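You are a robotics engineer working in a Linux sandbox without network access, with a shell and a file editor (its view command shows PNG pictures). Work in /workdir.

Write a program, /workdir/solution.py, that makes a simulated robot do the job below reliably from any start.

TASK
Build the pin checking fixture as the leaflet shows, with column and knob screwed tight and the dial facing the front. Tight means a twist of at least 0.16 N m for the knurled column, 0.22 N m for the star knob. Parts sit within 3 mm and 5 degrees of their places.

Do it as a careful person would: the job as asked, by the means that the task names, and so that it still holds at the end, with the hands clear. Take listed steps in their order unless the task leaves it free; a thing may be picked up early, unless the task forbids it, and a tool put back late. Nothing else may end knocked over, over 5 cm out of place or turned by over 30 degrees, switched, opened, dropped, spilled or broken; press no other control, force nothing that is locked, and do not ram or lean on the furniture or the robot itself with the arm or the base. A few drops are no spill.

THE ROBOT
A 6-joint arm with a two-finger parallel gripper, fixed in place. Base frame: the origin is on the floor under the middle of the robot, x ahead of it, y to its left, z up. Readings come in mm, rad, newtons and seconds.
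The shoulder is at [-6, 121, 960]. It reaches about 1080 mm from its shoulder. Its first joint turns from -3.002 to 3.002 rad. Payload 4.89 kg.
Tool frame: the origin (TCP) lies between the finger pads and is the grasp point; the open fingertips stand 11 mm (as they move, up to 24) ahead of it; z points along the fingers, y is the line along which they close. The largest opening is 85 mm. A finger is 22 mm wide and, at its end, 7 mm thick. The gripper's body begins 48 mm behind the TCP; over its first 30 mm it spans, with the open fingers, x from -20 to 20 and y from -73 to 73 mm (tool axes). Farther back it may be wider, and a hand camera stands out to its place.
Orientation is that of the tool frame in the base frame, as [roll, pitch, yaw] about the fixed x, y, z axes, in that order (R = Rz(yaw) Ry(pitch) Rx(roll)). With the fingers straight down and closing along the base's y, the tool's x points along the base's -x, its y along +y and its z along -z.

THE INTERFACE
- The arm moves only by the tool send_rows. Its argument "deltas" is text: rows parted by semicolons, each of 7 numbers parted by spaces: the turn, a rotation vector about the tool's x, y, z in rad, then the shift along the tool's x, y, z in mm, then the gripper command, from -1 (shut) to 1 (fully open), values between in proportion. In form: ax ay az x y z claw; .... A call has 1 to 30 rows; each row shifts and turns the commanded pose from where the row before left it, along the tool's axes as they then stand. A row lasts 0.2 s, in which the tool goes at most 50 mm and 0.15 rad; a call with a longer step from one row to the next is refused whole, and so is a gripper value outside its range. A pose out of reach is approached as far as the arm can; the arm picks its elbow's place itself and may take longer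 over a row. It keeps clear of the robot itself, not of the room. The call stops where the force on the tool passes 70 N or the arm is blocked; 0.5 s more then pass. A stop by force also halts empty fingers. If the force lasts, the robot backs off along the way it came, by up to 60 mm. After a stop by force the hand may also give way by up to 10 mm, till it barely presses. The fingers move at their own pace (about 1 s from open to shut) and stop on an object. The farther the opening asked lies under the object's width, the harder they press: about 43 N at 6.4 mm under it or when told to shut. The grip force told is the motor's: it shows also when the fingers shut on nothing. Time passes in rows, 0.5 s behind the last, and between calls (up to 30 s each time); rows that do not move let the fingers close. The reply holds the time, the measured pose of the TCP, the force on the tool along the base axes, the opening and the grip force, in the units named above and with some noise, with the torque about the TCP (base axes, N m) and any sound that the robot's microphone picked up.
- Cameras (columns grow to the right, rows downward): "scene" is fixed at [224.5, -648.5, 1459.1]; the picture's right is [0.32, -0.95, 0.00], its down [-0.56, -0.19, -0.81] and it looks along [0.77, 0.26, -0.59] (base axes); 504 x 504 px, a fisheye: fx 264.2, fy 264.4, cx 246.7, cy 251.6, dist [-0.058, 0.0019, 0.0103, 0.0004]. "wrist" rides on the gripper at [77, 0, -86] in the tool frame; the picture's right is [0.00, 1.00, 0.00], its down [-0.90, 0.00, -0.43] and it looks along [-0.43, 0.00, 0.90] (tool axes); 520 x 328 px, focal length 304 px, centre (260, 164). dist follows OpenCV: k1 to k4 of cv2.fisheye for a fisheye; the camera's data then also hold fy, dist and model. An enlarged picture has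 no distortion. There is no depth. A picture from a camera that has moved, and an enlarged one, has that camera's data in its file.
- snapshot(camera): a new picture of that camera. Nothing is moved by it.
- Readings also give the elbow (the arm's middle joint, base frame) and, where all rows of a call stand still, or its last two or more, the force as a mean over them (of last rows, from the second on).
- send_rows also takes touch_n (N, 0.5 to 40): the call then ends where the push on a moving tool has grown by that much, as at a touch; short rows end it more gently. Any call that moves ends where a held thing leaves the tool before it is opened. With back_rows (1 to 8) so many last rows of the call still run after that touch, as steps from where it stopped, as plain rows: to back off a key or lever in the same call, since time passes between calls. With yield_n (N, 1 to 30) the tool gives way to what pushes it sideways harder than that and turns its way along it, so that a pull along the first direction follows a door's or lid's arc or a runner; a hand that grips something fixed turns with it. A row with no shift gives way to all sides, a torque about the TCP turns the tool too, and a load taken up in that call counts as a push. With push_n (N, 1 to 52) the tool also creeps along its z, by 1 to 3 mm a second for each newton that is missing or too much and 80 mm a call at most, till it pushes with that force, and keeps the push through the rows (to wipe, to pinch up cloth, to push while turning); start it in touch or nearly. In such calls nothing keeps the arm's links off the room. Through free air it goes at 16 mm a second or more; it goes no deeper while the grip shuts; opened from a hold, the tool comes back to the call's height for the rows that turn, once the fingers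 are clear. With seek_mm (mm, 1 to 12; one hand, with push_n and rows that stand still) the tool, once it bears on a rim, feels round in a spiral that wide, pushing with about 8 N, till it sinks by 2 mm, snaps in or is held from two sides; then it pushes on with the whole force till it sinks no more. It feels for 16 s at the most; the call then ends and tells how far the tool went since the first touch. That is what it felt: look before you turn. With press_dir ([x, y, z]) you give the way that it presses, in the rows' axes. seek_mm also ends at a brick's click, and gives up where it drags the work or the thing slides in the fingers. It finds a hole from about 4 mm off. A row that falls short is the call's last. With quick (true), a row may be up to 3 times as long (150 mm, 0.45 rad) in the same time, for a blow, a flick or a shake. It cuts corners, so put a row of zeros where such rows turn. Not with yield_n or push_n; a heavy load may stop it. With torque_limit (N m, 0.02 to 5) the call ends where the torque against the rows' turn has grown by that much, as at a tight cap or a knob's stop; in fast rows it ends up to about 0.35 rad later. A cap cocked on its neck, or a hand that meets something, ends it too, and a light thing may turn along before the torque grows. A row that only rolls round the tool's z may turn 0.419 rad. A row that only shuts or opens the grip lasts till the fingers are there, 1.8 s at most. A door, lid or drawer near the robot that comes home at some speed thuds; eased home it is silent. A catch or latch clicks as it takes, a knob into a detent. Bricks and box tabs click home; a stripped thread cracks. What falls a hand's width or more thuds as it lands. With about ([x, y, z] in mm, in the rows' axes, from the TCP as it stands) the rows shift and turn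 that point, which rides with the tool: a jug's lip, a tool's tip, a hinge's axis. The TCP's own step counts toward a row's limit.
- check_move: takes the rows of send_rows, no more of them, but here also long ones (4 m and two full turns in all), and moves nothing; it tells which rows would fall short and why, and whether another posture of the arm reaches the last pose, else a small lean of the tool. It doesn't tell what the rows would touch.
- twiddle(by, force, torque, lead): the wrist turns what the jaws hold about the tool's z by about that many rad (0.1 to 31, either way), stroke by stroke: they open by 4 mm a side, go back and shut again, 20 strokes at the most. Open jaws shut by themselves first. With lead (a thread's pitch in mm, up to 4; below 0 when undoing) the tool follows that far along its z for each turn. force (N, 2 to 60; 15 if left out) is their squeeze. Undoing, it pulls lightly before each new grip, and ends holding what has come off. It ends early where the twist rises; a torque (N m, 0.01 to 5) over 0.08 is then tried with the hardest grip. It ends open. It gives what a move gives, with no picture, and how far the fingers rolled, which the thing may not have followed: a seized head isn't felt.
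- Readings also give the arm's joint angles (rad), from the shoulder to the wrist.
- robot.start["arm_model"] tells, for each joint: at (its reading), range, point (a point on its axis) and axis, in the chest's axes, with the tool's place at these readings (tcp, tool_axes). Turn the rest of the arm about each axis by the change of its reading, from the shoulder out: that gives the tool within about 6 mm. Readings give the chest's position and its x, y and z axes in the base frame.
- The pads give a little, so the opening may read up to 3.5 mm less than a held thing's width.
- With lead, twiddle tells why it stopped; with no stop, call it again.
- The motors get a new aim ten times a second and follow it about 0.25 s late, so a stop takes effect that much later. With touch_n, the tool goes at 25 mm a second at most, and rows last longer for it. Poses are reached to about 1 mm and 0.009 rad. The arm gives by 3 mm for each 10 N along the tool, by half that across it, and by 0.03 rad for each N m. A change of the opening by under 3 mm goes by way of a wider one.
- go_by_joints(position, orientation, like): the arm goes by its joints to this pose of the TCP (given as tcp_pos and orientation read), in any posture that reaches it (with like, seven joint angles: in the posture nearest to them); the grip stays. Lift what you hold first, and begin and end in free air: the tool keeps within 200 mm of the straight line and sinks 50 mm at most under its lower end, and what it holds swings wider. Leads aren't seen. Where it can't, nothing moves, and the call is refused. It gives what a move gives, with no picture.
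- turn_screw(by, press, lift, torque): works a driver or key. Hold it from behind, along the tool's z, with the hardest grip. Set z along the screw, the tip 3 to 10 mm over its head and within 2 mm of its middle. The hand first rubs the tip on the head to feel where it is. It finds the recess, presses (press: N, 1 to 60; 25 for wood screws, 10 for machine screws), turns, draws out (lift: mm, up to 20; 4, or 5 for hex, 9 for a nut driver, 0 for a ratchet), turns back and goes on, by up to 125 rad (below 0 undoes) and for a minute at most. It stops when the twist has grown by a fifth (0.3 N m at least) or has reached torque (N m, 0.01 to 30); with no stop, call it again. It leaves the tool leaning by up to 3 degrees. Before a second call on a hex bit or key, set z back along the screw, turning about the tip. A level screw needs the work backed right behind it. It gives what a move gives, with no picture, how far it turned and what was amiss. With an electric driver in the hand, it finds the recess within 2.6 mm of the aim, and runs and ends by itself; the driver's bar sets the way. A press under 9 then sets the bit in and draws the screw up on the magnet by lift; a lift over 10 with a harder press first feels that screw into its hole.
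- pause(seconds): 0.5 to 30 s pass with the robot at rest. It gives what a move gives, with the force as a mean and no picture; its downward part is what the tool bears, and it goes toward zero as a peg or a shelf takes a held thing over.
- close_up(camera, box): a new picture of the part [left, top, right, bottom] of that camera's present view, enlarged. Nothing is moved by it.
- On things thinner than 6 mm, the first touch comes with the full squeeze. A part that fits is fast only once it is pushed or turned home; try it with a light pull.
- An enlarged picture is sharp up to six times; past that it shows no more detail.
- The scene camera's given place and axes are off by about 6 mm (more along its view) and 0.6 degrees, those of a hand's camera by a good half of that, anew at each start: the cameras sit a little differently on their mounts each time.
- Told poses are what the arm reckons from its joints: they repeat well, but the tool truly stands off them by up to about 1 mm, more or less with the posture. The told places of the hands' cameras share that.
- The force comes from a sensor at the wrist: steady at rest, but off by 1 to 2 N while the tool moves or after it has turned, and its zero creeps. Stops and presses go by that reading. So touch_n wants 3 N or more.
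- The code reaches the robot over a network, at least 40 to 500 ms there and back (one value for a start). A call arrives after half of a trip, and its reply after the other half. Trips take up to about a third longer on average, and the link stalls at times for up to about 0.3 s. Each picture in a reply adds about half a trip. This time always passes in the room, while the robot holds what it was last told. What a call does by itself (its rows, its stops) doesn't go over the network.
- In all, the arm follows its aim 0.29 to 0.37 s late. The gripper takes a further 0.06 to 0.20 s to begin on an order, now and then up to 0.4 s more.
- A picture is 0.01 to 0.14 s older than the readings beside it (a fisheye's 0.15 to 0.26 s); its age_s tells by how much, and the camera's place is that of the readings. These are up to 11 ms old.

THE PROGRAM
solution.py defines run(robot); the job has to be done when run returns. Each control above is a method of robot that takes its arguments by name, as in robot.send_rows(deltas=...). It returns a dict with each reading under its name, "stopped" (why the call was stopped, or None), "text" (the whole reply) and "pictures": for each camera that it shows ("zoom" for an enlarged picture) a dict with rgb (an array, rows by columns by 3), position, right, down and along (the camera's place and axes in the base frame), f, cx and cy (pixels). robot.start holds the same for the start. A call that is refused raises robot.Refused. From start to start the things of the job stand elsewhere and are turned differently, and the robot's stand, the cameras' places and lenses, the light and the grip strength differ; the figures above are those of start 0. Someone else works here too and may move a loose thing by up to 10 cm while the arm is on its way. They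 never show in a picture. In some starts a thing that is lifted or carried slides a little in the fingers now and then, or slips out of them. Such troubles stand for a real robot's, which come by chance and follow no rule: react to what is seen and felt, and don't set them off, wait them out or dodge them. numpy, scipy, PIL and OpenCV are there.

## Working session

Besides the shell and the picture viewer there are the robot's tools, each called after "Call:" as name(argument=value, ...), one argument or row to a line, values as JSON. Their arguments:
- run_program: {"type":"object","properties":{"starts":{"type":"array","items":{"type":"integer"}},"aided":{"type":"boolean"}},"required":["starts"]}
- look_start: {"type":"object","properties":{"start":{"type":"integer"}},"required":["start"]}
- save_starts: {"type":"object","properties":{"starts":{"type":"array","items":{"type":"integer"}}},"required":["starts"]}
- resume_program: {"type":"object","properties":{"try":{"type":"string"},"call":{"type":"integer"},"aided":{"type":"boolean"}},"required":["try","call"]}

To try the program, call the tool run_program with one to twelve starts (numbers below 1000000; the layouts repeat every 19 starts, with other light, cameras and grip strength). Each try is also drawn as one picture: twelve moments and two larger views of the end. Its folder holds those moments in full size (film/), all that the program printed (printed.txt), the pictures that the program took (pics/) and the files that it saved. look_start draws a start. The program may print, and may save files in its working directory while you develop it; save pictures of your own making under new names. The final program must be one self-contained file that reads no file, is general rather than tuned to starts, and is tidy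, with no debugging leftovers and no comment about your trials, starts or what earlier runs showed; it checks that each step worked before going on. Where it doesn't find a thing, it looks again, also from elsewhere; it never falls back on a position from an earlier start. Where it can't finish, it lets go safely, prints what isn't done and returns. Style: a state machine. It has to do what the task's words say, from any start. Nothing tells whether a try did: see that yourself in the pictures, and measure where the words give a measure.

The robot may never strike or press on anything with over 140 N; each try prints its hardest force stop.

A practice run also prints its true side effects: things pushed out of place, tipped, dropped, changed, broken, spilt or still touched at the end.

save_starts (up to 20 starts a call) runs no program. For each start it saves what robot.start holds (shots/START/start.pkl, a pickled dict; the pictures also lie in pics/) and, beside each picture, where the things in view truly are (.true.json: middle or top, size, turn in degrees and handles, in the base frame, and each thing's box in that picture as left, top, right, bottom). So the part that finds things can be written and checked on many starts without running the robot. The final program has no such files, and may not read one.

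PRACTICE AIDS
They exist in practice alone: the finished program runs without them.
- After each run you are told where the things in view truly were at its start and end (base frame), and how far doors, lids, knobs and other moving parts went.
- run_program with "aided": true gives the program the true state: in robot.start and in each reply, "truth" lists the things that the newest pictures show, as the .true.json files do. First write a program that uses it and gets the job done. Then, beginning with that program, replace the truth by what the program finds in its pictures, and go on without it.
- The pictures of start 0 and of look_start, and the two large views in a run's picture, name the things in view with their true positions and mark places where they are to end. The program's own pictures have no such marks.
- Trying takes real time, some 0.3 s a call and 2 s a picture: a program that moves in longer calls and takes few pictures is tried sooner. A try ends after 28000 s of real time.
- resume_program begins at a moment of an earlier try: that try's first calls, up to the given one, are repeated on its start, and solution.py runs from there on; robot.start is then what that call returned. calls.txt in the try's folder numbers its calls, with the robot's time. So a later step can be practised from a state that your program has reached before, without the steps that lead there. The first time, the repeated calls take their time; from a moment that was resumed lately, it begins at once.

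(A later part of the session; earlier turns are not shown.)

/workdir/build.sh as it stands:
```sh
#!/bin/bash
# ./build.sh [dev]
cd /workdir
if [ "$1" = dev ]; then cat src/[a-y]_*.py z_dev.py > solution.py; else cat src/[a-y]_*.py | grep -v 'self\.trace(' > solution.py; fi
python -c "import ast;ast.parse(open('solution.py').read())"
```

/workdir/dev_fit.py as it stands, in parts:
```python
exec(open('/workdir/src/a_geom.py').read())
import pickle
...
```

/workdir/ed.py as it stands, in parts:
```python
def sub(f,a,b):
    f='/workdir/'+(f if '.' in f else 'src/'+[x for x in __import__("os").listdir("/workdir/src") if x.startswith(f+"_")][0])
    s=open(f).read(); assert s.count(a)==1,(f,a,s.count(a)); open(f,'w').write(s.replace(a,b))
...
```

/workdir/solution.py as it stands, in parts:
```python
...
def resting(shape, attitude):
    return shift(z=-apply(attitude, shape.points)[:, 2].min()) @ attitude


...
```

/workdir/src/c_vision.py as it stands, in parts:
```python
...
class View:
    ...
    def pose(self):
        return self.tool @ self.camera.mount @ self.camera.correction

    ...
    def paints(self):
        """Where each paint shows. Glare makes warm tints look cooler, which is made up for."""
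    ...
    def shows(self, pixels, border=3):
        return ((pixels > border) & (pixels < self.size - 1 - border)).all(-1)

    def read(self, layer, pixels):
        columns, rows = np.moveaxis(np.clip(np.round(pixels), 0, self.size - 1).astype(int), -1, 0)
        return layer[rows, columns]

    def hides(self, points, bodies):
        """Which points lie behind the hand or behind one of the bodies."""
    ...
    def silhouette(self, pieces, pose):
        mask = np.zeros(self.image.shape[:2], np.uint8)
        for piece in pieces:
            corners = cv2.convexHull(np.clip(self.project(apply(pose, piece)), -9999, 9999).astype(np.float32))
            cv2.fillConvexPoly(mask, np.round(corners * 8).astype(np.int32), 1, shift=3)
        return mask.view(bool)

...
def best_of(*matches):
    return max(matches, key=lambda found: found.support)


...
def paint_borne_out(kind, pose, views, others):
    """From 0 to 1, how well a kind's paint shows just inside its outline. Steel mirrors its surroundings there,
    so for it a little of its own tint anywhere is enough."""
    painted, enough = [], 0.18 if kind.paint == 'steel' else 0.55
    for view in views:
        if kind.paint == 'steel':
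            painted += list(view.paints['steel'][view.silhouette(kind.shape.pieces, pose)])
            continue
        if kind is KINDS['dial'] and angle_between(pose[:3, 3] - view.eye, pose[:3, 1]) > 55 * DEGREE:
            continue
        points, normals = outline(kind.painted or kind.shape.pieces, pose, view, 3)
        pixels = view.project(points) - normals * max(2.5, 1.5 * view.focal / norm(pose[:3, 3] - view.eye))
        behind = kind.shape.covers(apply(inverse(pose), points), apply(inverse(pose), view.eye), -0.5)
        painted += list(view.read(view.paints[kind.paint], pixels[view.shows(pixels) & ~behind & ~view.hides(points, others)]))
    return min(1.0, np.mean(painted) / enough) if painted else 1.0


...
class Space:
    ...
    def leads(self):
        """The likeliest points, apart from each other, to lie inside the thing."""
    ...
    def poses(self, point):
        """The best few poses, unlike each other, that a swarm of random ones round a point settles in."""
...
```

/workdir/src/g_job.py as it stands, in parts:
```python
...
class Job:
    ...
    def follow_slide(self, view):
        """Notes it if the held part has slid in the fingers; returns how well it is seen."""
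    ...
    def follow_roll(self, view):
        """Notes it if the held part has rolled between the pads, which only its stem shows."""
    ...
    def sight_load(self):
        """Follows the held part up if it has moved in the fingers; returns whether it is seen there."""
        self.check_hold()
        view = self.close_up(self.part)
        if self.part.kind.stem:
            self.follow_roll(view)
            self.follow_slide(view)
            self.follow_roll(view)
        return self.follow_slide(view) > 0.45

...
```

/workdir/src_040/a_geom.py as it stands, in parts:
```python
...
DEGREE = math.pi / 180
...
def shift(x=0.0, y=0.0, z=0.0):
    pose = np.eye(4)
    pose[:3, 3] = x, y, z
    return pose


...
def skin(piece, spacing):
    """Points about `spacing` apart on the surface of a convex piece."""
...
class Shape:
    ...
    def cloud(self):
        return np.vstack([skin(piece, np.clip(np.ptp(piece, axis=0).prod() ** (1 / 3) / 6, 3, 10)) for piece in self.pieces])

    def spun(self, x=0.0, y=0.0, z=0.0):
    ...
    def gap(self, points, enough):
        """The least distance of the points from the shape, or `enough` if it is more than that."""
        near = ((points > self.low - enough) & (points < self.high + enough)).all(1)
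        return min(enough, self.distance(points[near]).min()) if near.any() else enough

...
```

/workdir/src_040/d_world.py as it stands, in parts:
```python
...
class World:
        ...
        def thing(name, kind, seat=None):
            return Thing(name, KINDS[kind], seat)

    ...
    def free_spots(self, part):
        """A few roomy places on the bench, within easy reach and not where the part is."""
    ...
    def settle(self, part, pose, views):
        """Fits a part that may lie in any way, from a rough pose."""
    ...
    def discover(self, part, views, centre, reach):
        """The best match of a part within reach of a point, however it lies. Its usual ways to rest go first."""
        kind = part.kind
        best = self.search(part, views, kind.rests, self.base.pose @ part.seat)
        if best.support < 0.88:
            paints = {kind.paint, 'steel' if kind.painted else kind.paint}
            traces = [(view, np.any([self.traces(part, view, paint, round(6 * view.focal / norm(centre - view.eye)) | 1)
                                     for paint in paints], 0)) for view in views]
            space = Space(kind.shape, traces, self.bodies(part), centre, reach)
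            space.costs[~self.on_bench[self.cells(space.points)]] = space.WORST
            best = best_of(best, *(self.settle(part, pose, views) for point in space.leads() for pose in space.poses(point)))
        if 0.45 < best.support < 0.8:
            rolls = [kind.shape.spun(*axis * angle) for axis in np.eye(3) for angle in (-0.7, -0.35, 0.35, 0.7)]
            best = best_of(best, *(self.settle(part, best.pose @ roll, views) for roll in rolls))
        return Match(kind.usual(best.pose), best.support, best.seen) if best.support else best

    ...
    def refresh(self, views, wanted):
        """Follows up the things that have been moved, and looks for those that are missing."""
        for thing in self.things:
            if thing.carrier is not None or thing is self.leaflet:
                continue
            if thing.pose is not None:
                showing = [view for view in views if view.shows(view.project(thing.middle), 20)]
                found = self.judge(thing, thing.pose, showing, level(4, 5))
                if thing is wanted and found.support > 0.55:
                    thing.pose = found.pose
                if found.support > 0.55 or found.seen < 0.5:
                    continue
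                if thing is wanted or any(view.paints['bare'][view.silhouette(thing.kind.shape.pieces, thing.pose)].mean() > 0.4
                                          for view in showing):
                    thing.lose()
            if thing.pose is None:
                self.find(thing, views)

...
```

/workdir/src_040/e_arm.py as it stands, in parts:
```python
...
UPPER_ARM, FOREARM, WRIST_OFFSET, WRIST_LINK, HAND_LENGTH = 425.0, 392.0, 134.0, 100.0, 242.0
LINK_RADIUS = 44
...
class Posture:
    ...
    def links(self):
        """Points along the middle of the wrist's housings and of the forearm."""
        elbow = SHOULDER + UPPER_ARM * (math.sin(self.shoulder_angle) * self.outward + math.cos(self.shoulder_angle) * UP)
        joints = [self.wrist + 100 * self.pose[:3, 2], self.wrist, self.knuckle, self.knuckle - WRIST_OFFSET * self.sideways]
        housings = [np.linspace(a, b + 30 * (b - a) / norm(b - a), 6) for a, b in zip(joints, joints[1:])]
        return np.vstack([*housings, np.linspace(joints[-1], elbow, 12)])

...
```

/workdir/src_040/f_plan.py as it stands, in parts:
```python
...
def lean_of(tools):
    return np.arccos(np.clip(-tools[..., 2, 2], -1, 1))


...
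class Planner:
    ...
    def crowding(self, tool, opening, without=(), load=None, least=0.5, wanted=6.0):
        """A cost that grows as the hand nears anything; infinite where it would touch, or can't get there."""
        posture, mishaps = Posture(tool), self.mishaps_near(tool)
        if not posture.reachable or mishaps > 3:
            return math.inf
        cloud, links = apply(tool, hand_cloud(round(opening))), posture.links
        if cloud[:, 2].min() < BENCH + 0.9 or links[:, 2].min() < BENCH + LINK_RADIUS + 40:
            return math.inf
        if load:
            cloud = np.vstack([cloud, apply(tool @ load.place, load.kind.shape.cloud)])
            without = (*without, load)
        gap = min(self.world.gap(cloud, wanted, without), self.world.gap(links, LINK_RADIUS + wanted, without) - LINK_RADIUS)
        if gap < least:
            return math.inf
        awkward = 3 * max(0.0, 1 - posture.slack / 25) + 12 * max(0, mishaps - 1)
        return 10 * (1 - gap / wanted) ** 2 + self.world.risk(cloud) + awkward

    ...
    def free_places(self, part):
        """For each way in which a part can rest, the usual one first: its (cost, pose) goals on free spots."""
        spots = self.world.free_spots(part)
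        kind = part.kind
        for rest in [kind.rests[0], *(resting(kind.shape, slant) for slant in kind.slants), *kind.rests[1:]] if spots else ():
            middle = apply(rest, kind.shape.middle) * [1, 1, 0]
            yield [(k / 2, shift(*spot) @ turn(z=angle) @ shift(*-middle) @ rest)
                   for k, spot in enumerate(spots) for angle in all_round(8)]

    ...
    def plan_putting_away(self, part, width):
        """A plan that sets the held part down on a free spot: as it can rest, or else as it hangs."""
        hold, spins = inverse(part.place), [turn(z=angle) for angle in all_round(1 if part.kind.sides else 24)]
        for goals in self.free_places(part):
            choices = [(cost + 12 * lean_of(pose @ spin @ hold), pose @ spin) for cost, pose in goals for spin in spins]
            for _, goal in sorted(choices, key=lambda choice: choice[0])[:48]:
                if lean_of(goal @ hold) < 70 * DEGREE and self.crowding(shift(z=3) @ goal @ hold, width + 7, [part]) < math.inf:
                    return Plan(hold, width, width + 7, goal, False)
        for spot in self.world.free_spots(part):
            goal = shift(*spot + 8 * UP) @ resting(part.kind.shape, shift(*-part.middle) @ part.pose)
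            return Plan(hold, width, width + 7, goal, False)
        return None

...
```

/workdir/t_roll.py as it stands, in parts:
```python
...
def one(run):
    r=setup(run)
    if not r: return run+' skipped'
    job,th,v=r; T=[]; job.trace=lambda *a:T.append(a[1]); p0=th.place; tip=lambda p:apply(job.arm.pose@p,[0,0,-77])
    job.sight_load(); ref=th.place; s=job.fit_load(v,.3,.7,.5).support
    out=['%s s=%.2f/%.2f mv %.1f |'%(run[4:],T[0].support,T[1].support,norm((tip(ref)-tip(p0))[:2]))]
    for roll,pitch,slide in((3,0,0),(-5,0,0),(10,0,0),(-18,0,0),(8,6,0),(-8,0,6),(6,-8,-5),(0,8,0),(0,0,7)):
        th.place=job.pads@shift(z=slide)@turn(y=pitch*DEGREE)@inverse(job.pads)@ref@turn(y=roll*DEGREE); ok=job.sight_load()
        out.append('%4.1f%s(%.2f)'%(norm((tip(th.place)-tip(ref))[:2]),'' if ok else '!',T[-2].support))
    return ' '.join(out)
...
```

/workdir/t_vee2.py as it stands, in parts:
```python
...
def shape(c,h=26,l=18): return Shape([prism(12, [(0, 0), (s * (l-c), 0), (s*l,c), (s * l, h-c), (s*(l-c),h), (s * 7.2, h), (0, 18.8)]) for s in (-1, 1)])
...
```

```bash
cd /workdir && python - <<'E'
from ed import sub, between
sub('src/g_job.py',"""        if self.part.kind.stem:
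            self.follow_roll(view)
            self.follow_slide(view)
            self.follow_roll(view)
""","""        for _ in range(2 if self.part.kind.stem else 0):
            self.follow_slide(view)
            self.follow_roll(view)
""")
sub('src/a_geom.py',"""        return np.vstack([skin(piece, np.clip(np.ptp(piece, axis=0).prod() ** (1 / 3) / 6, 3, 10)) for piece in self.pieces])
""","""        sizes = [np.ptp(piece, axis=0).prod() ** (1 / 3) for piece in self.pieces]
        return np.vstack([skin(piece, np.clip(size / 6, 3, 10)) for piece, size in zip(self.pieces, sizes)])
""")
sub('src/c_vision.py',"""        painted += list(view.read(view.paints[kind.paint], pixels[view.shows(pixels) & ~behind & ~view.hides(points, others)]))
""","""        seen = view.shows(pixels) & ~behind & ~view.hides(points, others)
        painted += list(view.read(view.paints[kind.paint], pixels[seen]))
""")
sub('src/d_world.py',"""            best = best_of(best, *(self.settle(part, pose, views) for point in space.leads() for pose in space.poses(point)))
""","""            poses = [pose for point in space.leads() for pose in space.poses(point)]
            best = best_of(best, *(self.settle(part, pose, views) for pose in poses))
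""")
sub('src/d_world.py',"""                if thing is wanted or any(view.paints['bare'][view.silhouette(thing.kind.shape.pieces, thing.pose)].mean() > 0.4
                                          for view in showing):
""","""                bare = [view.paints['bare'][view.silhouette(thing.kind.shape.pieces, thing.pose)] for view in showing]
                if thing is wanted or any(pixels.mean() > 0.4 for pixels in bare):
""")
sub('src/e_arm.py',"""        joints = [self.wrist + 100 * self.pose[:3, 2], self.wrist, self.knuckle, self.knuckle - WRIST_OFFSET * self.sideways]
""","""        flange, forearm_end = self.wrist + 100 * self.pose[:3, 2], self.knuckle - WRIST_OFFSET * self.sideways
        joints = [flange, self.wrist, self.knuckle, forearm_end]
""")
sub('src/e_arm.py',"np.linspace(joints[-1], elbow, 12)","np.linspace(forearm_end, elbow, 12)")
sub('src/f_plan.py',"""        gap = min(self.world.gap(cloud, wanted, without), self.world.gap(links, LINK_RADIUS + wanted, without) - LINK_RADIUS)
""","""        gap = min(self.world.gap(cloud, wanted, without),
                  self.world.gap(links, LINK_RADIUS + wanted, without) - LINK_RADIUS)
""")
sub('src/f_plan.py',"""        spots = self.world.free_spots(part)
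        kind = part.kind
        for rest in [kind.rests[0], *(resting(kind.shape, slant) for slant in kind.slants), *kind.rests[1:]] if spots else ():
""","""        spots, kind = self.world.free_spots(part), part.kind
        slanted = [resting(kind.shape, slant) for slant in kind.slants]
        for rest in [kind.rests[0], *slanted, *kind.rests[1:]] if spots else ():
""")
sub('src/f_plan.py',"""                if lean_of(goal @ hold) < 70 * DEGREE and self.crowding(shift(z=3) @ goal @ hold, width + 7, [part]) < math.inf:
""","""                tool = shift(z=3) @ goal @ hold
                if lean_of(tool) < 70 * DEGREE and self.crowding(tool, width + 7, [part]) < math.inf:
""")
E
sed -i 's/T\[0\].support,T\[1\].support/T[2].support,T[3].support/' t_roll.py
OMP_NUM_THREADS=1 python t_roll.py 036_start110 036_start111 036_start128 036_start147 036_start113 039_start1152 039_start1266 033_start91 027_start26 033_start89 040_start120 040_start125 040_start127 040_start133; ./build.sh;  awk 'length>124{print FNR": "$0}' solution.py
```

```text
start110 s=0.95/0.95 mv 0.0 |  0.1(0.91)  0.1(0.92)  0.5(0.92)  0.1(0.90)  1.4(0.91)  0.7(0.91)  1.2(0.91)  0.9(0.95)  0.8(0.94)
start111 s=1.00/1.00 mv 0.0 |  0.3(0.96)  0.1(0.96)  0.1(0.96)  0.2(0.96)  0.5(0.97)  0.6(0.97)  0.6(0.97)  0.6(0.96)  0.6(0.97)
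start128 s=1.00/1.00 mv 0.0 |  0.9(0.94)  1.1(0.94)  1.1(0.94)  1.0(0.94)  0.6(0.93)  0.6(0.92)  0.9(0.91)  0.2(0.93)  0.4(0.93)
start147 s=1.00/1.00 mv 0.0 |  4.0(0.85)  1.0(0.95)  1.0(0.95)  0.9(0.95)  0.6(0.95) 28.8(0.51)  0.6(0.95)  0.5(0.94)  3.9(0.70)
start113 s=0.98/0.98 mv 0.0 |  0.1(0.99)  0.0(0.99)  0.0(0.99)  0.1(0.99)  2.5(0.97)  1.6(0.98)  4.2(0.96)  1.0(0.99)  1.2(0.99)
start1152 s=0.90/0.92 mv 0.0 |  0.6(0.97)  0.6(0.97)  0.6(0.97)  0.5(0.97)  7.8(0.88)  1.1(0.95) 12.3(0.83) 10.4(0.85)  2.5(0.92)
start1266 s=0.09/0.98 mv 11.6 |  0.0(0.96)  0.0(0.97)  0.0(0.96)  0.0(0.96)  1.8(0.95)  0.2(0.97)  1.6(0.94)  1.2(0.97)  1.0(0.97)
start91 s=0.32/0.89 mv 6.8 |  0.2(0.89)  0.2(0.89)  0.1(0.90)  0.0(0.89)  0.4(0.93)  0.8(0.93)  1.7(0.86)  1.0(0.95)  0.8(0.94)
start26 s=0.17/0.97 mv 9.6 |  0.1(0.95)  0.0(0.95)  0.0(0.95)  0.0(0.95)  1.6(0.94)  0.8(0.96)  2.4(0.88)  0.8(0.96)  0.8(0.96)
start89 s=0.96/0.94 mv 4.4 |  0.0(0.96)  0.0(0.96)  0.0(0.95)  0.0(0.96)  7.9(0.81)  0.4(0.97)  1.0(0.96)  7.2(0.85)  0.0(0.96)
start120 s=0.89/0.81 mv 0.0 |  0.7(0.95)  0.9(0.94)  0.9(0.94)  0.8(0.94)  0.8(0.97)  0.9(0.97)  0.9(0.96)  0.6(0.97)  0.7(0.97)
start125 s=1.00/1.00 mv 0.0 |  0.0(0.97)  0.1(0.97)  0.0(0.97)  0.0(0.97)  0.6(0.96)  0.3(0.97)  0.3(0.96)  0.3(0.97)  0.2(0.97)
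start127 s=0.95/0.95 mv 0.0 |  0.2(0.99)  0.2(0.99)  0.2(0.99)  0.2(0.99)  0.5(0.97)  0.4(0.97)  3.6(0.82)  0.2(0.96)  0.3(0.96)
start133 s=0.90/0.85 mv 0.0 |  2.2(0.96)  0.1(0.93)  0.1(0.93)  0.1(0.93)  2.5(0.96)  2.5(0.96)  3.0(0.96)  2.3(0.96)  2.3(0.95)
```

```bash
cd /workdir && ./build.sh && wc solution.py && python -c "import ast;ast.parse(open('solution.py').read())" && grep -n "open(\|trace\|truth" solution.py | head; ls runs | tail -5
```

```text
  2132  13148 109554 solution.py
813:    def __init__(self, shape, traces, others, centre, reach):
814:        """`traces` are pairs of a view and the mask of its pixels that may belong to the shape."""
820:                              for view, mask in traces], 0)
1037:    def traces(self, thing, view, paint, gaps=9):
1056:            for blob in blobs(self.traces(thing, view, thing.kind.paint)):
1113:            traces = [(view, np.any([self.traces(part, view, paint, round(6 * view.focal / norm(centre - view.eye)) | 1)
1115:            space = Space(kind.shape, traces, self.bodies(part), centre, reach)
040_start129
040_start130
040_start131
040_start132
040_start133
```

Call:
run_program(
  starts=[200,201,202,203,204,205,206,207,208,209,210,211],
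  aided=false,
)

```text
start 200: the program ran to its end; ended at 1171 s after 506 calls; force stops 0; side effects: none; picture: runs/041_start200/film.png
truly, at the start (base frame, mm): fixture base middle [674.0, 279.0, 759.0], turned 160.0 degrees; vee block middle [714.0, 434.0, 753.0], turned -78.0 degrees; vee block middle [914.0, 541.0, 753.0], turned 66.0 degrees; reference pin middle [627.0, 518.0, 763.0], turned -3.0 degrees; end stop middle [765.0, -80.0, 764.0], turned 25.0 degrees; guide rod middle [834.0, -29.0, 788.0], turned -81.0 degrees; height sleeve middle [643.0, 155.0, 750.0], turned 9.0 degrees; gauge arm middle [626.0, -34.0, 747.0], turned -125.0 degrees; thick washer middle [757.0, 478.0, 744.0], turned -26.0 degrees; brass bush middle [825.0, 44.0, 751.0], turned 7.0 degrees; dial gauge middle [706.0, 80.0, 750.0], turned -91.0 degrees; knurled column middle [883.0, 337.0, 783.0], turned 123.0 degrees; star knob middle [846.0, 431.0, 752.0], turned 51.0 degrees; parts block middle [847.0, -108.0, 767.0], turned -81.0 degrees
truly, at the end (base frame, mm): fixture base middle [673.0, 278.0, 759.0], turned 160.0 degrees; vee block middle [702.0, 308.0, 771.0], turned -20.0 degrees; vee block middle [670.0, 320.0, 771.0], turned -20.0 degrees; reference pin middle [687.0, 314.0, 785.0], turned -110.0 degrees; end stop middle [717.0, 303.0, 776.0], turned -174.0 degrees; guide rod middle [656.0, 230.0, 790.0], turned 24.0 degrees; height sleeve middle [666.0, 259.0, 804.0], turned 80.0 degrees; gauge arm middle [671.0, 272.0, 821.0], turned 159.0 degrees; thick washer middle [666.0, 259.0, 833.0], turned -47.0 degrees; brass bush middle [687.0, 314.0, 826.0], turned -101.0 degrees; dial gauge middle [687.0, 314.0, 848.0], turned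 161.0 degrees; knurled column middle [666.0, 260.0, 808.0], turned -90.0 degrees; star knob middle [666.0, 260.0, 850.0], turned 72.0 degrees; pin cradle middle [627.0, 518.0, 750.0], turned -92.0 degrees
right vee block, lift: it has slipped out of the fingers
knurled column: twisted with 0.37 N m
star knob: twisted with 0.32 N m
The fixture is built.

start 201: the program ran to its end; ended at 1382 s after 550 calls; force stops 0; side effects: none; picture: runs/041_start201/film.png
truly, at the start (base frame, mm): fixture base middle [641.0, 129.0, 759.0], turned -87.0 degrees; vee block middle [811.0, 270.0, 753.0], turned -147.0 degrees; vee block middle [772.0, 513.0, 753.0], turned -30.0 degrees; reference pin middle [576.0, 503.0, 763.0], turned -7.0 degrees; end stop middle [839.0, 158.0, 764.0], turned 93.0 degrees; guide rod middle [874.0, 50.0, 788.0], turned -95.0 degrees; height sleeve middle [739.0, 444.0, 750.0], turned 71.0 degrees; gauge arm middle [736.0, -129.0, 747.0], turned -168.0 degrees; thick washer middle [576.0, 242.0, 744.0], turned 79.0 degrees; brass bush middle [626.0, -96.0, 751.0], turned 66.0 degrees; dial gauge middle [836.0, -221.0, 750.0], turned -137.0 degrees; knurled column middle [808.0, 324.0, 783.0], turned -134.0 degrees; star knob middle [678.0, 409.0, 752.0], turned -93.0 degrees; blue lead middle [636.0, -395.0, 743.0]; blue plug middle [775.0, -327.0, 747.0], turned -90.0 degrees; blue plug middle [775.0, -463.0, 747.0], turned -90.0 degrees
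truly, at the end (base frame, mm): fixture base middle [641.0, 129.0, 759.0], turned -87.0 degrees; vee block middle [604.0, 110.0, 771.0], turned 93.0 degrees; vee block middle [602.0, 145.0, 771.0], turned -87.0 degrees; reference pin middle [603.0, 126.0, 785.0], turned 3.0 degrees; end stop middle [601.0, 160.0, 776.0], turned -116.0 degrees; guide rod middle [693.0, 132.0, 790.0], turned -44.0 degrees; height sleeve middle [661.0, 131.0, 804.0], turned 115.0 degrees; gauge arm middle [647.0, 130.0, 821.0], turned -87.0 degrees; thick washer middle [661.0, 130.0, 833.0], turned 96.0 degrees; brass bush middle [603.0, 128.0, 826.0], turned -22.0 degrees; dial gauge middle [603.0, 128.0, 848.0], turned -88.0 degrees; knurled column middle [661.0, 131.0, 808.0], turned 138.0 degrees; star knob middle [661.0, 131.0, 850.0], turned 127.0 degrees; parts block middle [867.0, -29.0, 767.0], turned -95.0 degrees
knurled column: twisted with 0.37 N m
thick washer, examine: it is not where it was seen
star knob: twisted with 0.32 N m
The fixture is built.

start 202: the program ran to its end; ended at 1453 s after 594 calls; force stops 0; side effects: none; picture: runs/041_start202/film.png
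truly, at the start (base frame, mm): fixture base middle [539.0, 235.0, 759.0], turned -17.0 degrees; vee block middle [420.0, 486.0, 753.0], turned -8.0 degrees; vee block middle [607.0, 490.0, 753.0], turned -161.0 degrees; reference pin middle [534.0, 500.0, 763.0], turned -28.0 degrees; end stop middle [669.0, 41.0, 764.0], turned 158.0 degrees; guide rod middle [622.0, -34.0, 788.0], turned -66.0 degrees; height sleeve middle [419.0, 321.0, 750.0], turned -179.0 degrees; gauge arm middle [523.0, -18.0, 747.0], turned -180.0 degrees; thick washer middle [557.0, 107.0, 744.0], turned 10.0 degrees; brass bush middle [711.0, 95.0, 751.0], turned 162.0 degrees; dial gauge middle [477.0, -170.0, 750.0], turned -93.0 degrees; knurled column middle [612.0, 389.0, 783.0], turned 104.0 degrees; star knob middle [795.0, 378.0, 752.0], turned 170.0 degrees; pin cradle middle [534.0, 500.0, 750.0], turned -118.0 degrees
truly, at the end (base frame, mm): fixture base middle [539.0, 235.0, 759.0], turned -17.0 degrees; vee block middle [544.0, 193.0, 771.0], turned -17.0 degrees; vee block middle [512.0, 203.0, 771.0], turned 163.0 degrees; reference pin middle [530.0, 198.0, 785.0], turned 73.0 degrees; end stop middle [497.0, 208.0, 776.0], turned 142.0 degrees; guide rod middle [554.0, 285.0, 790.0], turned -18.0 degrees; height sleeve middle [545.0, 254.0, 804.0], turned 168.0 degrees; gauge arm middle [541.0, 241.0, 821.0], turned -17.0 degrees; thick washer middle [545.0, 254.0, 833.0], turned -6.0 degrees; dial gauge middle [529.0, 199.0, 848.0], turned -17.0 degrees; knurled column middle [545.0, 254.0, 808.0], turned 89.0 degrees; star knob middle [545.0, 254.0, 850.0], turned 138.0 degrees; leaflet middle [901.0, 127.0, 873.0], turned -90.0 degrees; pin cradle middle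 [534.0, 500.0, 750.0], turned -117.0 degrees; parts block middle [654.0, -107.0, 767.0], turned -66.0 degrees
right vee block, carry: the arm did not get there (stopped in row 1: the held thing left the tool; the commanded pose is now the measured one)
reference pin, carry: the arm did not get there (stopped in row 15: the held thing left the tool; the commanded pose is now the measured one)
reference pin, prepare: there is no way to grip it
knurled column: twisted with 0.38 N m
gauge arm: it sits 1.3 mm and 4.5 degrees off its place
star knob: twisted with 0.28 N m
The fixture is built.

start 203: the program ran to its end; ended at 1090 s after 467 calls; force stops 0; side effects: none; picture: runs/041_start203/film.png
truly, at the start (base frame, mm): fixture base middle [484.0, 356.0, 759.0], turned 88.0 degrees; vee block middle [395.0, 546.0, 753.0], turned 172.0 degrees; vee block middle [560.0, 169.0, 753.0], turned -22.0 degrees; reference pin middle [458.0, 540.0, 763.0], turned 21.0 degrees; end stop middle [618.0, -202.0, 764.0], turned -102.0 degrees; guide rod middle [679.0, 52.0, 788.0], turned -86.0 degrees; height sleeve middle [680.0, 490.0, 750.0], turned -34.0 degrees; gauge arm middle [513.0, 9.0, 747.0], turned 30.0 degrees; thick washer middle [666.0, 325.0, 744.0], turned -56.0 degrees; brass bush middle [752.0, -85.0, 751.0], turned 7.0 degrees; dial gauge middle [645.0, 224.0, 750.0], turned -155.0 degrees; knurled column middle [765.0, 305.0, 783.0], turned -96.0 degrees; star knob middle [608.0, 509.0, 752.0], turned 96.0 degrees; parts block middle [685.0, -28.0, 767.0], turned -86.0 degrees
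truly, at the end (base frame, mm): fixture base middle [484.0, 356.0, 759.0], turned 88.0 degrees; vee block middle [523.0, 372.0, 771.0], turned 88.0 degrees; vee block middle [521.0, 338.0, 771.0], turned -92.0 degrees; reference pin middle [522.0, 356.0, 785.0], turned 178.0 degrees; end stop middle [521.0, 322.0, 776.0], turned -48.0 degrees; guide rod middle [432.0, 358.0, 790.0], turned 87.0 degrees; height sleeve middle [464.0, 357.0, 804.0], turned -79.0 degrees; gauge arm middle [477.0, 356.0, 821.0], turned 88.0 degrees; thick washer middle [464.0, 357.0, 833.0], turned -147.0 degrees; brass bush middle [521.0, 355.0, 826.0], turned 96.0 degrees; dial gauge middle [521.0, 355.0, 848.0], turned 89.0 degrees; knurled column middle [464.0, 357.0, 808.0], turned -25.0 degrees; star knob middle [464.0, 357.0, 850.0], turned 121.0 degrees; pin cradle middle [458.0, 540.0, 750.0], turned -69.0 degrees
knurled column: twisted with 0.28 N m
star knob: twisted with 0.30 N m
The fixture is built.

start 204: the program ran to its end; ended at 1319 s after 513 calls; force stops 0; side effects: none; picture: runs/041_start204/film.png
truly, at the start (base frame, mm): fixture base middle [597.0, 211.0, 759.0], turned 112.0 degrees; vee block middle [583.0, 72.0, 753.0], turned 125.0 degrees; vee block middle [780.0, 276.0, 753.0], turned 36.0 degrees; reference pin middle [655.0, 502.0, 763.0], turned -36.0 degrees; end stop middle [543.0, -23.0, 764.0], turned -98.0 degrees; guide rod middle [810.0, 57.0, 788.0], turned -82.0 degrees; height sleeve middle [881.0, 240.0, 750.0], turned -87.0 degrees; gauge arm middle [698.0, 16.0, 747.0], turned -21.0 degrees; thick washer middle [860.0, 371.0, 744.0], turned -124.0 degrees; brass bush middle [695.0, -29.0, 765.0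], turned 145.0 degrees; dial gauge middle [817.0, -210.0, 750.0], turned 117.0 degrees; knurled column middle [661.0, 341.0, 783.0], turned -72.0 degrees; star knob middle [729.0, 390.0, 752.0], turned 67.0 degrees; parts block middle [821.0, -22.0, 767.0], turned -82.0 degrees
truly, at the end (base frame, mm): fixture base middle [597.0, 210.0, 759.0], turned 112.0 degrees; vee block middle [639.0, 209.0, 771.0], turned 112.0 degrees; vee block middle [626.0, 240.0, 771.0], turned 112.0 degrees; reference pin middle [632.0, 225.0, 785.0], turned 22.0 degrees; end stop middle [645.0, 194.0, 776.0], turned -126.0 degrees; guide rod middle [549.0, 191.0, 790.0], turned -112.0 degrees; height sleeve middle [578.0, 203.0, 804.0], turned 24.0 degrees; gauge arm middle [591.0, 208.0, 821.0], turned 112.0 degrees; thick washer middle [578.0, 203.0, 833.0], turned 77.0 degrees; brass bush middle [632.0, 224.0, 826.0], turned -108.0 degrees; dial gauge middle [632.0, 224.0, 848.0], turned 112.0 degrees; knurled column middle [578.0, 203.0, 808.0], turned 24.0 degrees; star knob middle [578.0, 203.0, 850.0], turned 147.0 degrees; parts block middle [821.0, -22.0, 767.0], turned -82.0 degrees; pin cradle middle [657.0, 500.0, 750.0], turned -125.0 degrees
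reference pin, lift: it has slipped out of the fingers
knurled column: twisted with 0.37 N m
height sleeve, grip: the fingers shut to 0 mm, not to 24 mm
star knob: twisted with 0.30 N m
The fixture is built.

start 205: the program ran to its end; ended at 2379 s after 854 calls; force stops 0; side effects: none; picture: runs/041_start205/film.png
truly, at the start (base frame, mm): fixture base middle [612.0, 266.0, 759.0], turned 82.0 degrees; vee block middle [611.0, 545.0, 753.0], turned 123.0 degrees; vee block middle [643.0, 399.0, 753.0], turned -28.0 degrees; reference pin middle [534.0, 582.0, 763.0], turned -8.0 degrees; end stop middle [554.0, 46.0, 764.0], turned 174.0 degrees; height sleeve middle [478.0, 414.0, 750.0], turned -120.0 degrees; gauge arm middle [463.0, 59.0, 747.0], turned -66.0 degrees; thick washer middle [449.0, 496.0, 744.0], turned -180.0 degrees; dial gauge middle [781.0, -72.0, 750.0], turned -84.0 degrees; knurled column middle [543.0, 511.0, 783.0], turned 96.0 degrees; star knob middle [613.0, 638.0, 752.0], turned 99.0 degrees; pin cradle middle [534.0, 582.0, 750.0], turned -98.0 degrees
truly, at the end (base frame, mm): fixture base middle [612.0, 266.0, 759.0], turned 82.0 degrees; vee block middle [652.0, 277.0, 771.0], turned 83.0 degrees; vee block middle [647.0, 244.0, 771.0], turned -98.0 degrees; reference pin middle [650.0, 262.0, 785.0], turned -8.0 degrees; end stop middle [645.0, 228.0, 776.0], turned -100.0 degrees; guide rod middle [560.0, 273.0, 790.0], turned 82.0 degrees; height sleeve middle [592.0, 269.0, 804.0], turned -37.0 degrees; gauge arm middle [606.0, 267.0, 821.0], turned 83.0 degrees; brass bush middle [615.0, 32.0, 751.0], turned -15.0 degrees; dial gauge middle [781.0, -72.0, 750.0], turned -84.0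 degrees; knurled column middle [592.0, 269.0, 808.0], turned 163.0 degrees; star knob middle [486.0, -250.0, 752.0], turned 15.0 degrees; parts block middle [660.0, 50.0, 767.0], turned -90.0 degrees; leaflet middle [910.0, 349.0, 873.0], turned -100.0 degrees
knurled column: twisted with 0.37 N m
thick washer, carry: the arm did not get there (stopped in row 13: the held thing left the tool; the commanded pose is now the measured one)
thick washer, examine: it is not where it was seen
thick washer, examine: it is not where it was seen
gauge arm: it sits 2.8 mm and 3.5 degrees off its place
thick washer, prepare: there is no way to grip it
thick washer, examine: it is not where it was seen
thick washer, examine: it is not where it was seen
thick washer, examine: it is not where it was seen
thick washer, examine: it is not where it was seen
thick washer, aim: it is not where it was seen
thick washer, examine: it is not where it was seen
thick washer, examine: it is not where it was seen
thick washer, examine: it is not where it was seen
thick washer, examine: it is not where it was seen
thick washer, examine: it is not where it was seen
thick washer, examine: it is not where it was seen
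thick washer, examine: it is not where it was seen
thick washer, examine: it is not where it was seen
thick washer, examine: it is not where it was seen
thick washer, examine: it is not where it was seen
thick washer, examine: it is not where it was seen
thick washer, examine: it is not where it was seen
Not done: thick washer, star knob, brass bush, dial gauge

start 206: the program ran to its end; ended at 1240 s after 502 calls; force stops 0; side effects: none; picture: runs/041_start206/film.png
truly, at the start (base frame, mm): fixture base middle [638.0, 240.0, 759.0], turned -1.0 degrees; vee block middle [625.0, 547.0, 753.0], turned -93.0 degrees; height sleeve middle [605.0, 441.0, 750.0], turned -12.0 degrees; gauge arm middle [668.0, -105.0, 747.0], turned 108.0 degrees; dial gauge middle [775.0, 214.0, 750.0], turned 123.0 degrees; knurled column middle [791.0, 401.0, 783.0], turned 70.0 degrees; star knob middle [849.0, 495.0, 752.0], turned 81.0 degrees
truly, at the end (base frame, mm): fixture base middle [638.0, 240.0, 759.0], turned -1.0 degrees; vee block middle [655.0, 202.0, 771.0], turned 0.0 degrees; vee block middle [621.0, 202.0, 771.0], turned 180.0 degrees; reference pin middle [638.0, 202.0, 785.0], turned -90.0 degrees; end stop middle [605.0, 202.0, 776.0], turned 20.0 degrees; guide rod middle [639.0, 292.0, 790.0], turned -85.0 degrees; height sleeve middle [639.0, 260.0, 804.0], turned 17.0 degrees; gauge arm middle [638.0, 247.0, 821.0], turned 0.0 degrees; thick washer middle [638.0, 260.0, 833.0], turned -171.0 degrees; brass bush middle [638.0, 202.0, 826.0], turned 130.0 degrees; dial gauge middle [638.0, 203.0, 848.0], turned -1.0 degrees; knurled column middle [638.0, 260.0, 808.0], turned 69.0 degrees; star knob middle [638.0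, 260.0, 850.0], turned 38.0 degrees; parts block middle [785.0, -4.0, 767.0], turned -95.0 degrees; pin cradle middle [711.0, 495.0, 750.0], turned -65.0 degrees
knurled column: twisted with 0.41 N m
thick washer, set_down: the arm did not get there (stopped in row 1: the held thing left the tool; the commanded pose is now the measured one)
star knob: twisted with 0.29 N m
The fixture is built.

start 207: the program ran to its end; ended at 1273 s after 473 calls; force stops 0; side effects: none; picture: runs/041_start207/film.png
truly, at the start (base frame, mm): fixture base middle [570.0, 344.0, 759.0], turned -101.0 degrees; vee block middle [644.0, 498.0, 753.0], turned -107.0 degrees; vee block middle [406.0, 492.0, 753.0], turned 97.0 degrees; reference pin middle [452.0, 580.0, 763.0], turned -15.0 degrees; end stop middle [683.0, 405.0, 764.0], turned 0.0 degrees; guide rod middle [619.0, 155.0, 788.0], turned -78.0 degrees; height sleeve middle [347.0, 473.0, 750.0], turned -139.0 degrees; gauge arm middle [412.0, -27.0, 747.0], turned 38.0 degrees; thick washer middle [353.0, 628.0, 744.0], turned -107.0 degrees; brass bush middle [351.0, 210.0, 751.0], turned -74.0 degrees; dial gauge middle [467.0, 101.0, 750.0], turned 46.0 degrees; knurled column middle [544.0, 487.0, 783.0], turned 59.0 degrees; star knob middle [550.0, 554.0, 752.0], turned -51.0 degrees; parts block middle [636.0, 77.0, 767.0], turned -78.0 degrees; blue plug middle [575.0, -177.0, 747.0], turned -90.0 degrees
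truly, at the end (base frame, mm): fixture base middle [570.0, 344.0, 759.0], turned -101.0 degrees; vee block middle [529.0, 335.0, 771.0], turned -100.0 degrees; reference pin middle [532.0, 351.0, 785.0], turned -10.0 degrees; end stop middle [539.0, 383.0, 776.0], turned -103.0 degrees; guide rod middle [621.0, 335.0, 790.0], turned -10.0 degrees; gauge arm middle [576.0, 343.0, 821.0], turned -101.0 degrees; thick washer middle [590.0, 340.0, 833.0], turned -163.0 degrees; brass bush middle [532.0, 351.0, 826.0], turned -40.0 degrees; dial gauge middle [532.0, 351.0, 848.0], turned -100.0 degrees; knurled column middle [590.0, 341.0, 808.0], turned -38.0 degrees; star knob middle [590.0, 341.0, 850.0], turned 179.0 degrees; leaflet middle [862.0, 268.0, 873.0], turned -103.0 degrees; parts block middle [636.0, 77.0, 767.0], turned -78.0 degrees; pin cradle middle [452.0, 580.0, 750.0], turned -105.0 degrees
knurled column: twisted with 0.38 N m
height sleeve, grip: the fingers shut to 0 mm, not to 24 mm
star knob: twisted with 0.27 N m
The fixture is built.

start 208: the program ran to its end; ended at 1231 s after 467 calls; force stops 0; side effects: none; picture: runs/041_start208/film.png
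truly, at the start (base frame, mm): fixture base middle [464.0, 191.0, 759.0], turned -106.0 degrees; vee block middle [616.0, 240.0, 753.0], turned -96.0 degrees; vee block middle [641.0, 550.0, 753.0], turned 16.0 degrees; reference pin middle [372.0, 575.0, 763.0], turned -13.0 degrees; end stop middle [677.0, 304.0, 764.0], turned -50.0 degrees; guide rod middle [642.0, 78.0, 788.0], turned -91.0 degrees; height sleeve middle [435.0, 655.0, 750.0], turned -58.0 degrees; gauge arm middle [467.0, 2.0, 747.0], turned 69.0 degrees; thick washer middle [686.0, 419.0, 744.0], turned 48.0 degrees; brass bush middle [453.0, 72.0, 751.0], turned -70.0 degrees; dial gauge middle [647.0, 158.0, 750.0], turned 75.0 degrees; knurled column middle [601.0, 420.0, 783.0], turned -21.0 degrees; star knob middle [479.0, 440.0, 752.0], turned -87.0 degrees; pin cradle middle [372.0, 575.0, 750.0], turned -103.0 degrees
truly, at the end (base frame, mm): fixture base middle [464.0, 191.0, 759.0], turned -106.0 degrees; vee block middle [432.0, 218.0, 771.0], turned -106.0 degrees; vee block middle [422.0, 186.0, 771.0], turned -106.0 degrees; reference pin middle [427.0, 201.0, 785.0], turned -16.0 degrees; end stop middle [437.0, 233.0, 776.0], turned -140.0 degrees; guide rod middle [514.0, 176.0, 790.0], turned 14.0 degrees; gauge arm middle [470.0, 189.0, 821.0], turned -107.0 degrees; thick washer middle [483.0, 185.0, 833.0], turned 31.0 degrees; brass bush middle [428.0, 202.0, 826.0], turned 61.0 degrees; dial gauge middle [428.0, 202.0, 848.0], turned -106.0 degrees; knurled column middle [483.0, 185.0, 808.0], turned -126.0 degrees; star knob middle [483.0, 185.0, 850.0], turned 107.0 degrees; parts block middle [640.0, -2.0, 767.0], turned -91.0 degrees
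knurled column: twisted with 0.41 N m
star knob: twisted with 0.28 N m
The fixture is built.

start 209: the program ran to its end; ended at 1238 s after 468 calls; force stops 0; side effects: none; picture: runs/041_start209/film.png
truly, at the start (base frame, mm): fixture base middle [707.0, 178.0, 759.0], turned -88.0 degrees; vee block middle [586.0, 514.0, 753.0], turned 164.0 degrees; vee block middle [643.0, 293.0, 753.0], turned -108.0 degrees; reference pin middle [522.0, 421.0, 763.0], turned 13.0 degrees; end stop middle [673.0, 60.0, 764.0], turned -103.0 degrees; guide rod middle [716.0, 40.0, 788.0], turned -81.0 degrees; height sleeve middle [612.0, 345.0, 750.0], turned -26.0 degrees; gauge arm middle [506.0, -152.0, 747.0], turned 65.0 degrees; brass bush middle [808.0, -108.0, 751.0], turned 7.0 degrees; dial gauge middle [626.0, -115.0, 750.0], turned 160.0 degrees; knurled column middle [765.0, 332.0, 783.0], turned 46.0 degrees; star knob middle [661.0, 556.0, 752.0], turned 60.0 degrees; parts block middle [728.0, -40.0, 767.0], turned -81.0 degrees; blue plug middle [675.0, -277.0, 747.0], turned -90.0 degrees
truly, at the end (base frame, mm): fixture base middle [707.0, 178.0, 759.0], turned -88.0 degrees; vee block middle [668.0, 194.0, 771.0], turned 92.0 degrees; vee block middle [669.0, 160.0, 771.0], turned -88.0 degrees; reference pin middle [669.0, 176.0, 785.0], turned 2.0 degrees; end stop middle [668.0, 209.0, 776.0], turned 35.0 degrees; guide rod middle [759.0, 180.0, 790.0], turned -28.0 degrees; height sleeve middle [727.0, 179.0, 804.0], turned -113.0 degrees; gauge arm middle [714.0, 178.0, 821.0], turned -88.0 degrees; thick washer middle [727.0, 179.0, 833.0], turned 94.0 degrees; brass bush middle [669.0, 176.0, 826.0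], turned 38.0 degrees; dial gauge middle [669.0, 176.0, 848.0], turned -88.0 degrees; knurled column middle [727.0, 179.0, 808.0], turned -41.0 degrees; star knob middle [727.0, 179.0, 850.0], turned -52.0 degrees; parts block middle [728.0, -40.0, 767.0], turned -81.0 degrees; leaflet middle [966.0, 315.0, 873.0], turned -100.0 degrees; pin cradle middle [522.0, 421.0, 750.0], turned -76.0 degrees
knurled column: twisted with 0.32 N m
star knob: twisted with 0.29 N m
The fixture is built.

start 210: the program ran to its end; ended at 1093 s after 441 calls; force stops 0; side effects: none; picture: runs/041_start210/film.png
truly, at the start (base frame, mm): fixture base middle [725.0, 133.0, 759.0], turned -164.0 degrees; vee block middle [469.0, 206.0, 753.0], turned -7.0 degrees; vee block middle [632.0, 531.0, 753.0], turned 95.0 degrees; reference pin middle [563.0, 421.0, 763.0], turned 7.0 degrees; end stop middle [530.0, 215.0, 764.0], turned -62.0 degrees; guide rod middle [722.0, -21.0, 788.0], turned -67.0 degrees; height sleeve middle [637.0, 253.0, 750.0], turned -170.0 degrees; gauge arm middle [589.0, -165.0, 747.0], turned -115.0 degrees; thick washer middle [673.0, 353.0, 744.0], turned 152.0 degrees; brass bush middle [518.0, 34.0, 751.0], turned -5.0 degrees; dial gauge middle [581.0, 7.0, 750.0], turned -8.0 degrees; knurled column middle [688.0, 300.0, 783.0], turned 56.0 degrees; star knob middle [773.0, 394.0, 752.0], turned 69.0 degrees; pin cradle middle [563.0, 421.0, 750.0], turned -83.0 degrees
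truly, at the end (base frame, mm): fixture base middle [725.0, 133.0, 759.0], turned -164.0 degrees; vee block middle [698.0, 165.0, 771.0], turned 15.0 degrees; vee block middle [731.0, 174.0, 771.0], turned -165.0 degrees; reference pin middle [715.0, 170.0, 785.0], turned -75.0 degrees; end stop middle [746.0, 179.0, 776.0], turned -179.0 degrees; guide rod middle [739.0, 83.0, 790.0], turned -104.0 degrees; gauge arm middle [727.0, 127.0, 821.0], turned -165.0 degrees; thick washer middle [730.0, 114.0, 833.0], turned 18.0 degrees; brass bush middle [715.0, 170.0, 826.0], turned 58.0 degrees; dial gauge middle [716.0, 170.0, 848.0], turned -164.0 degrees; knurled column middle [730.0, 114.0, 808.0], turned -108.0 degrees; star knob middle [730.0, 114.0, 850.0], turned 108.0 degrees; leaflet middle [975.0, 103.0, 873.0], turned -97.0 degrees; parts block middle [754.0, -94.0, 767.0], turned -67.0 degrees
knurled column: twisted with 0.41 N m
star knob: twisted with 0.32 N m
The fixture is built.

start 211: the program ran to its end; ended at 1233 s after 483 calls; force stops 0; side effects: none; picture: runs/041_start211/film.png
truly, at the start (base frame, mm): fixture base middle [831.0, 247.0, 759.0], turned -5.0 degrees; vee block middle [687.0, 332.0, 753.0], turned -173.0 degrees; vee block middle [832.0, 422.0, 753.0], turned 158.0 degrees; reference pin middle [569.0, 625.0, 763.0], turned -8.0 degrees; end stop middle [609.0, 235.0, 764.0], turned -89.0 degrees; guide rod middle [815.0, 93.0, 788.0], turned -67.0 degrees; height sleeve middle [752.0, 415.0, 750.0], turned 24.0 degrees; gauge arm middle [712.0, 181.0, 747.0], turned 9.0 degrees; thick washer middle [899.0, 530.0, 744.0], turned -124.0 degrees; brass bush middle [690.0, 28.0, 751.0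], turned 62.0 degrees; dial gauge middle [587.0, -22.0, 750.0], turned -13.0 degrees; knurled column middle [698.0, 461.0, 783.0], turned -49.0 degrees; star knob middle [739.0, 556.0, 752.0], turned -82.0 degrees; blue lead middle [636.0, -295.0, 743.0]
truly, at the end (base frame, mm): fixture base middle [831.0, 247.0, 759.0], turned -5.0 degrees; vee block middle [845.0, 208.0, 771.0], turned -5.0 degrees; vee block middle [811.0, 211.0, 771.0], turned -5.0 degrees; reference pin middle [829.0, 209.0, 785.0], turned -95.0 degrees; end stop middle [796.0, 212.0, 776.0], turned -97.0 degrees; guide rod middle [835.0, 299.0, 790.0], turned -49.0 degrees; height sleeve middle [833.0, 268.0, 804.0], turned 20.0 degrees; gauge arm middle [832.0, 254.0, 821.0], turned -4.0 degrees; thick washer middle [833.0, 268.0, 833.0], turned 154.0 degrees; brass bush middle [828.0, 209.0, 826.0], turned 106.0 degrees; dial gauge middle [828.0, 209.0, 848.0], turned -5.0 degrees; knurled column middle [833.0, 267.0, 808.0], turned -54.0 degrees; star knob middle [833.0, 267.0, 850.0], turned -149.0 degrees; leaflet middle [1086.0, 264.0, 873.0], turned -90.0 degrees; parts block middle [847.0, 19.0, 767.0], turned -67.0 degrees
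knurled column: twisted with 0.34 N m
star knob: twisted with 0.29 N m
The fixture is built.
```

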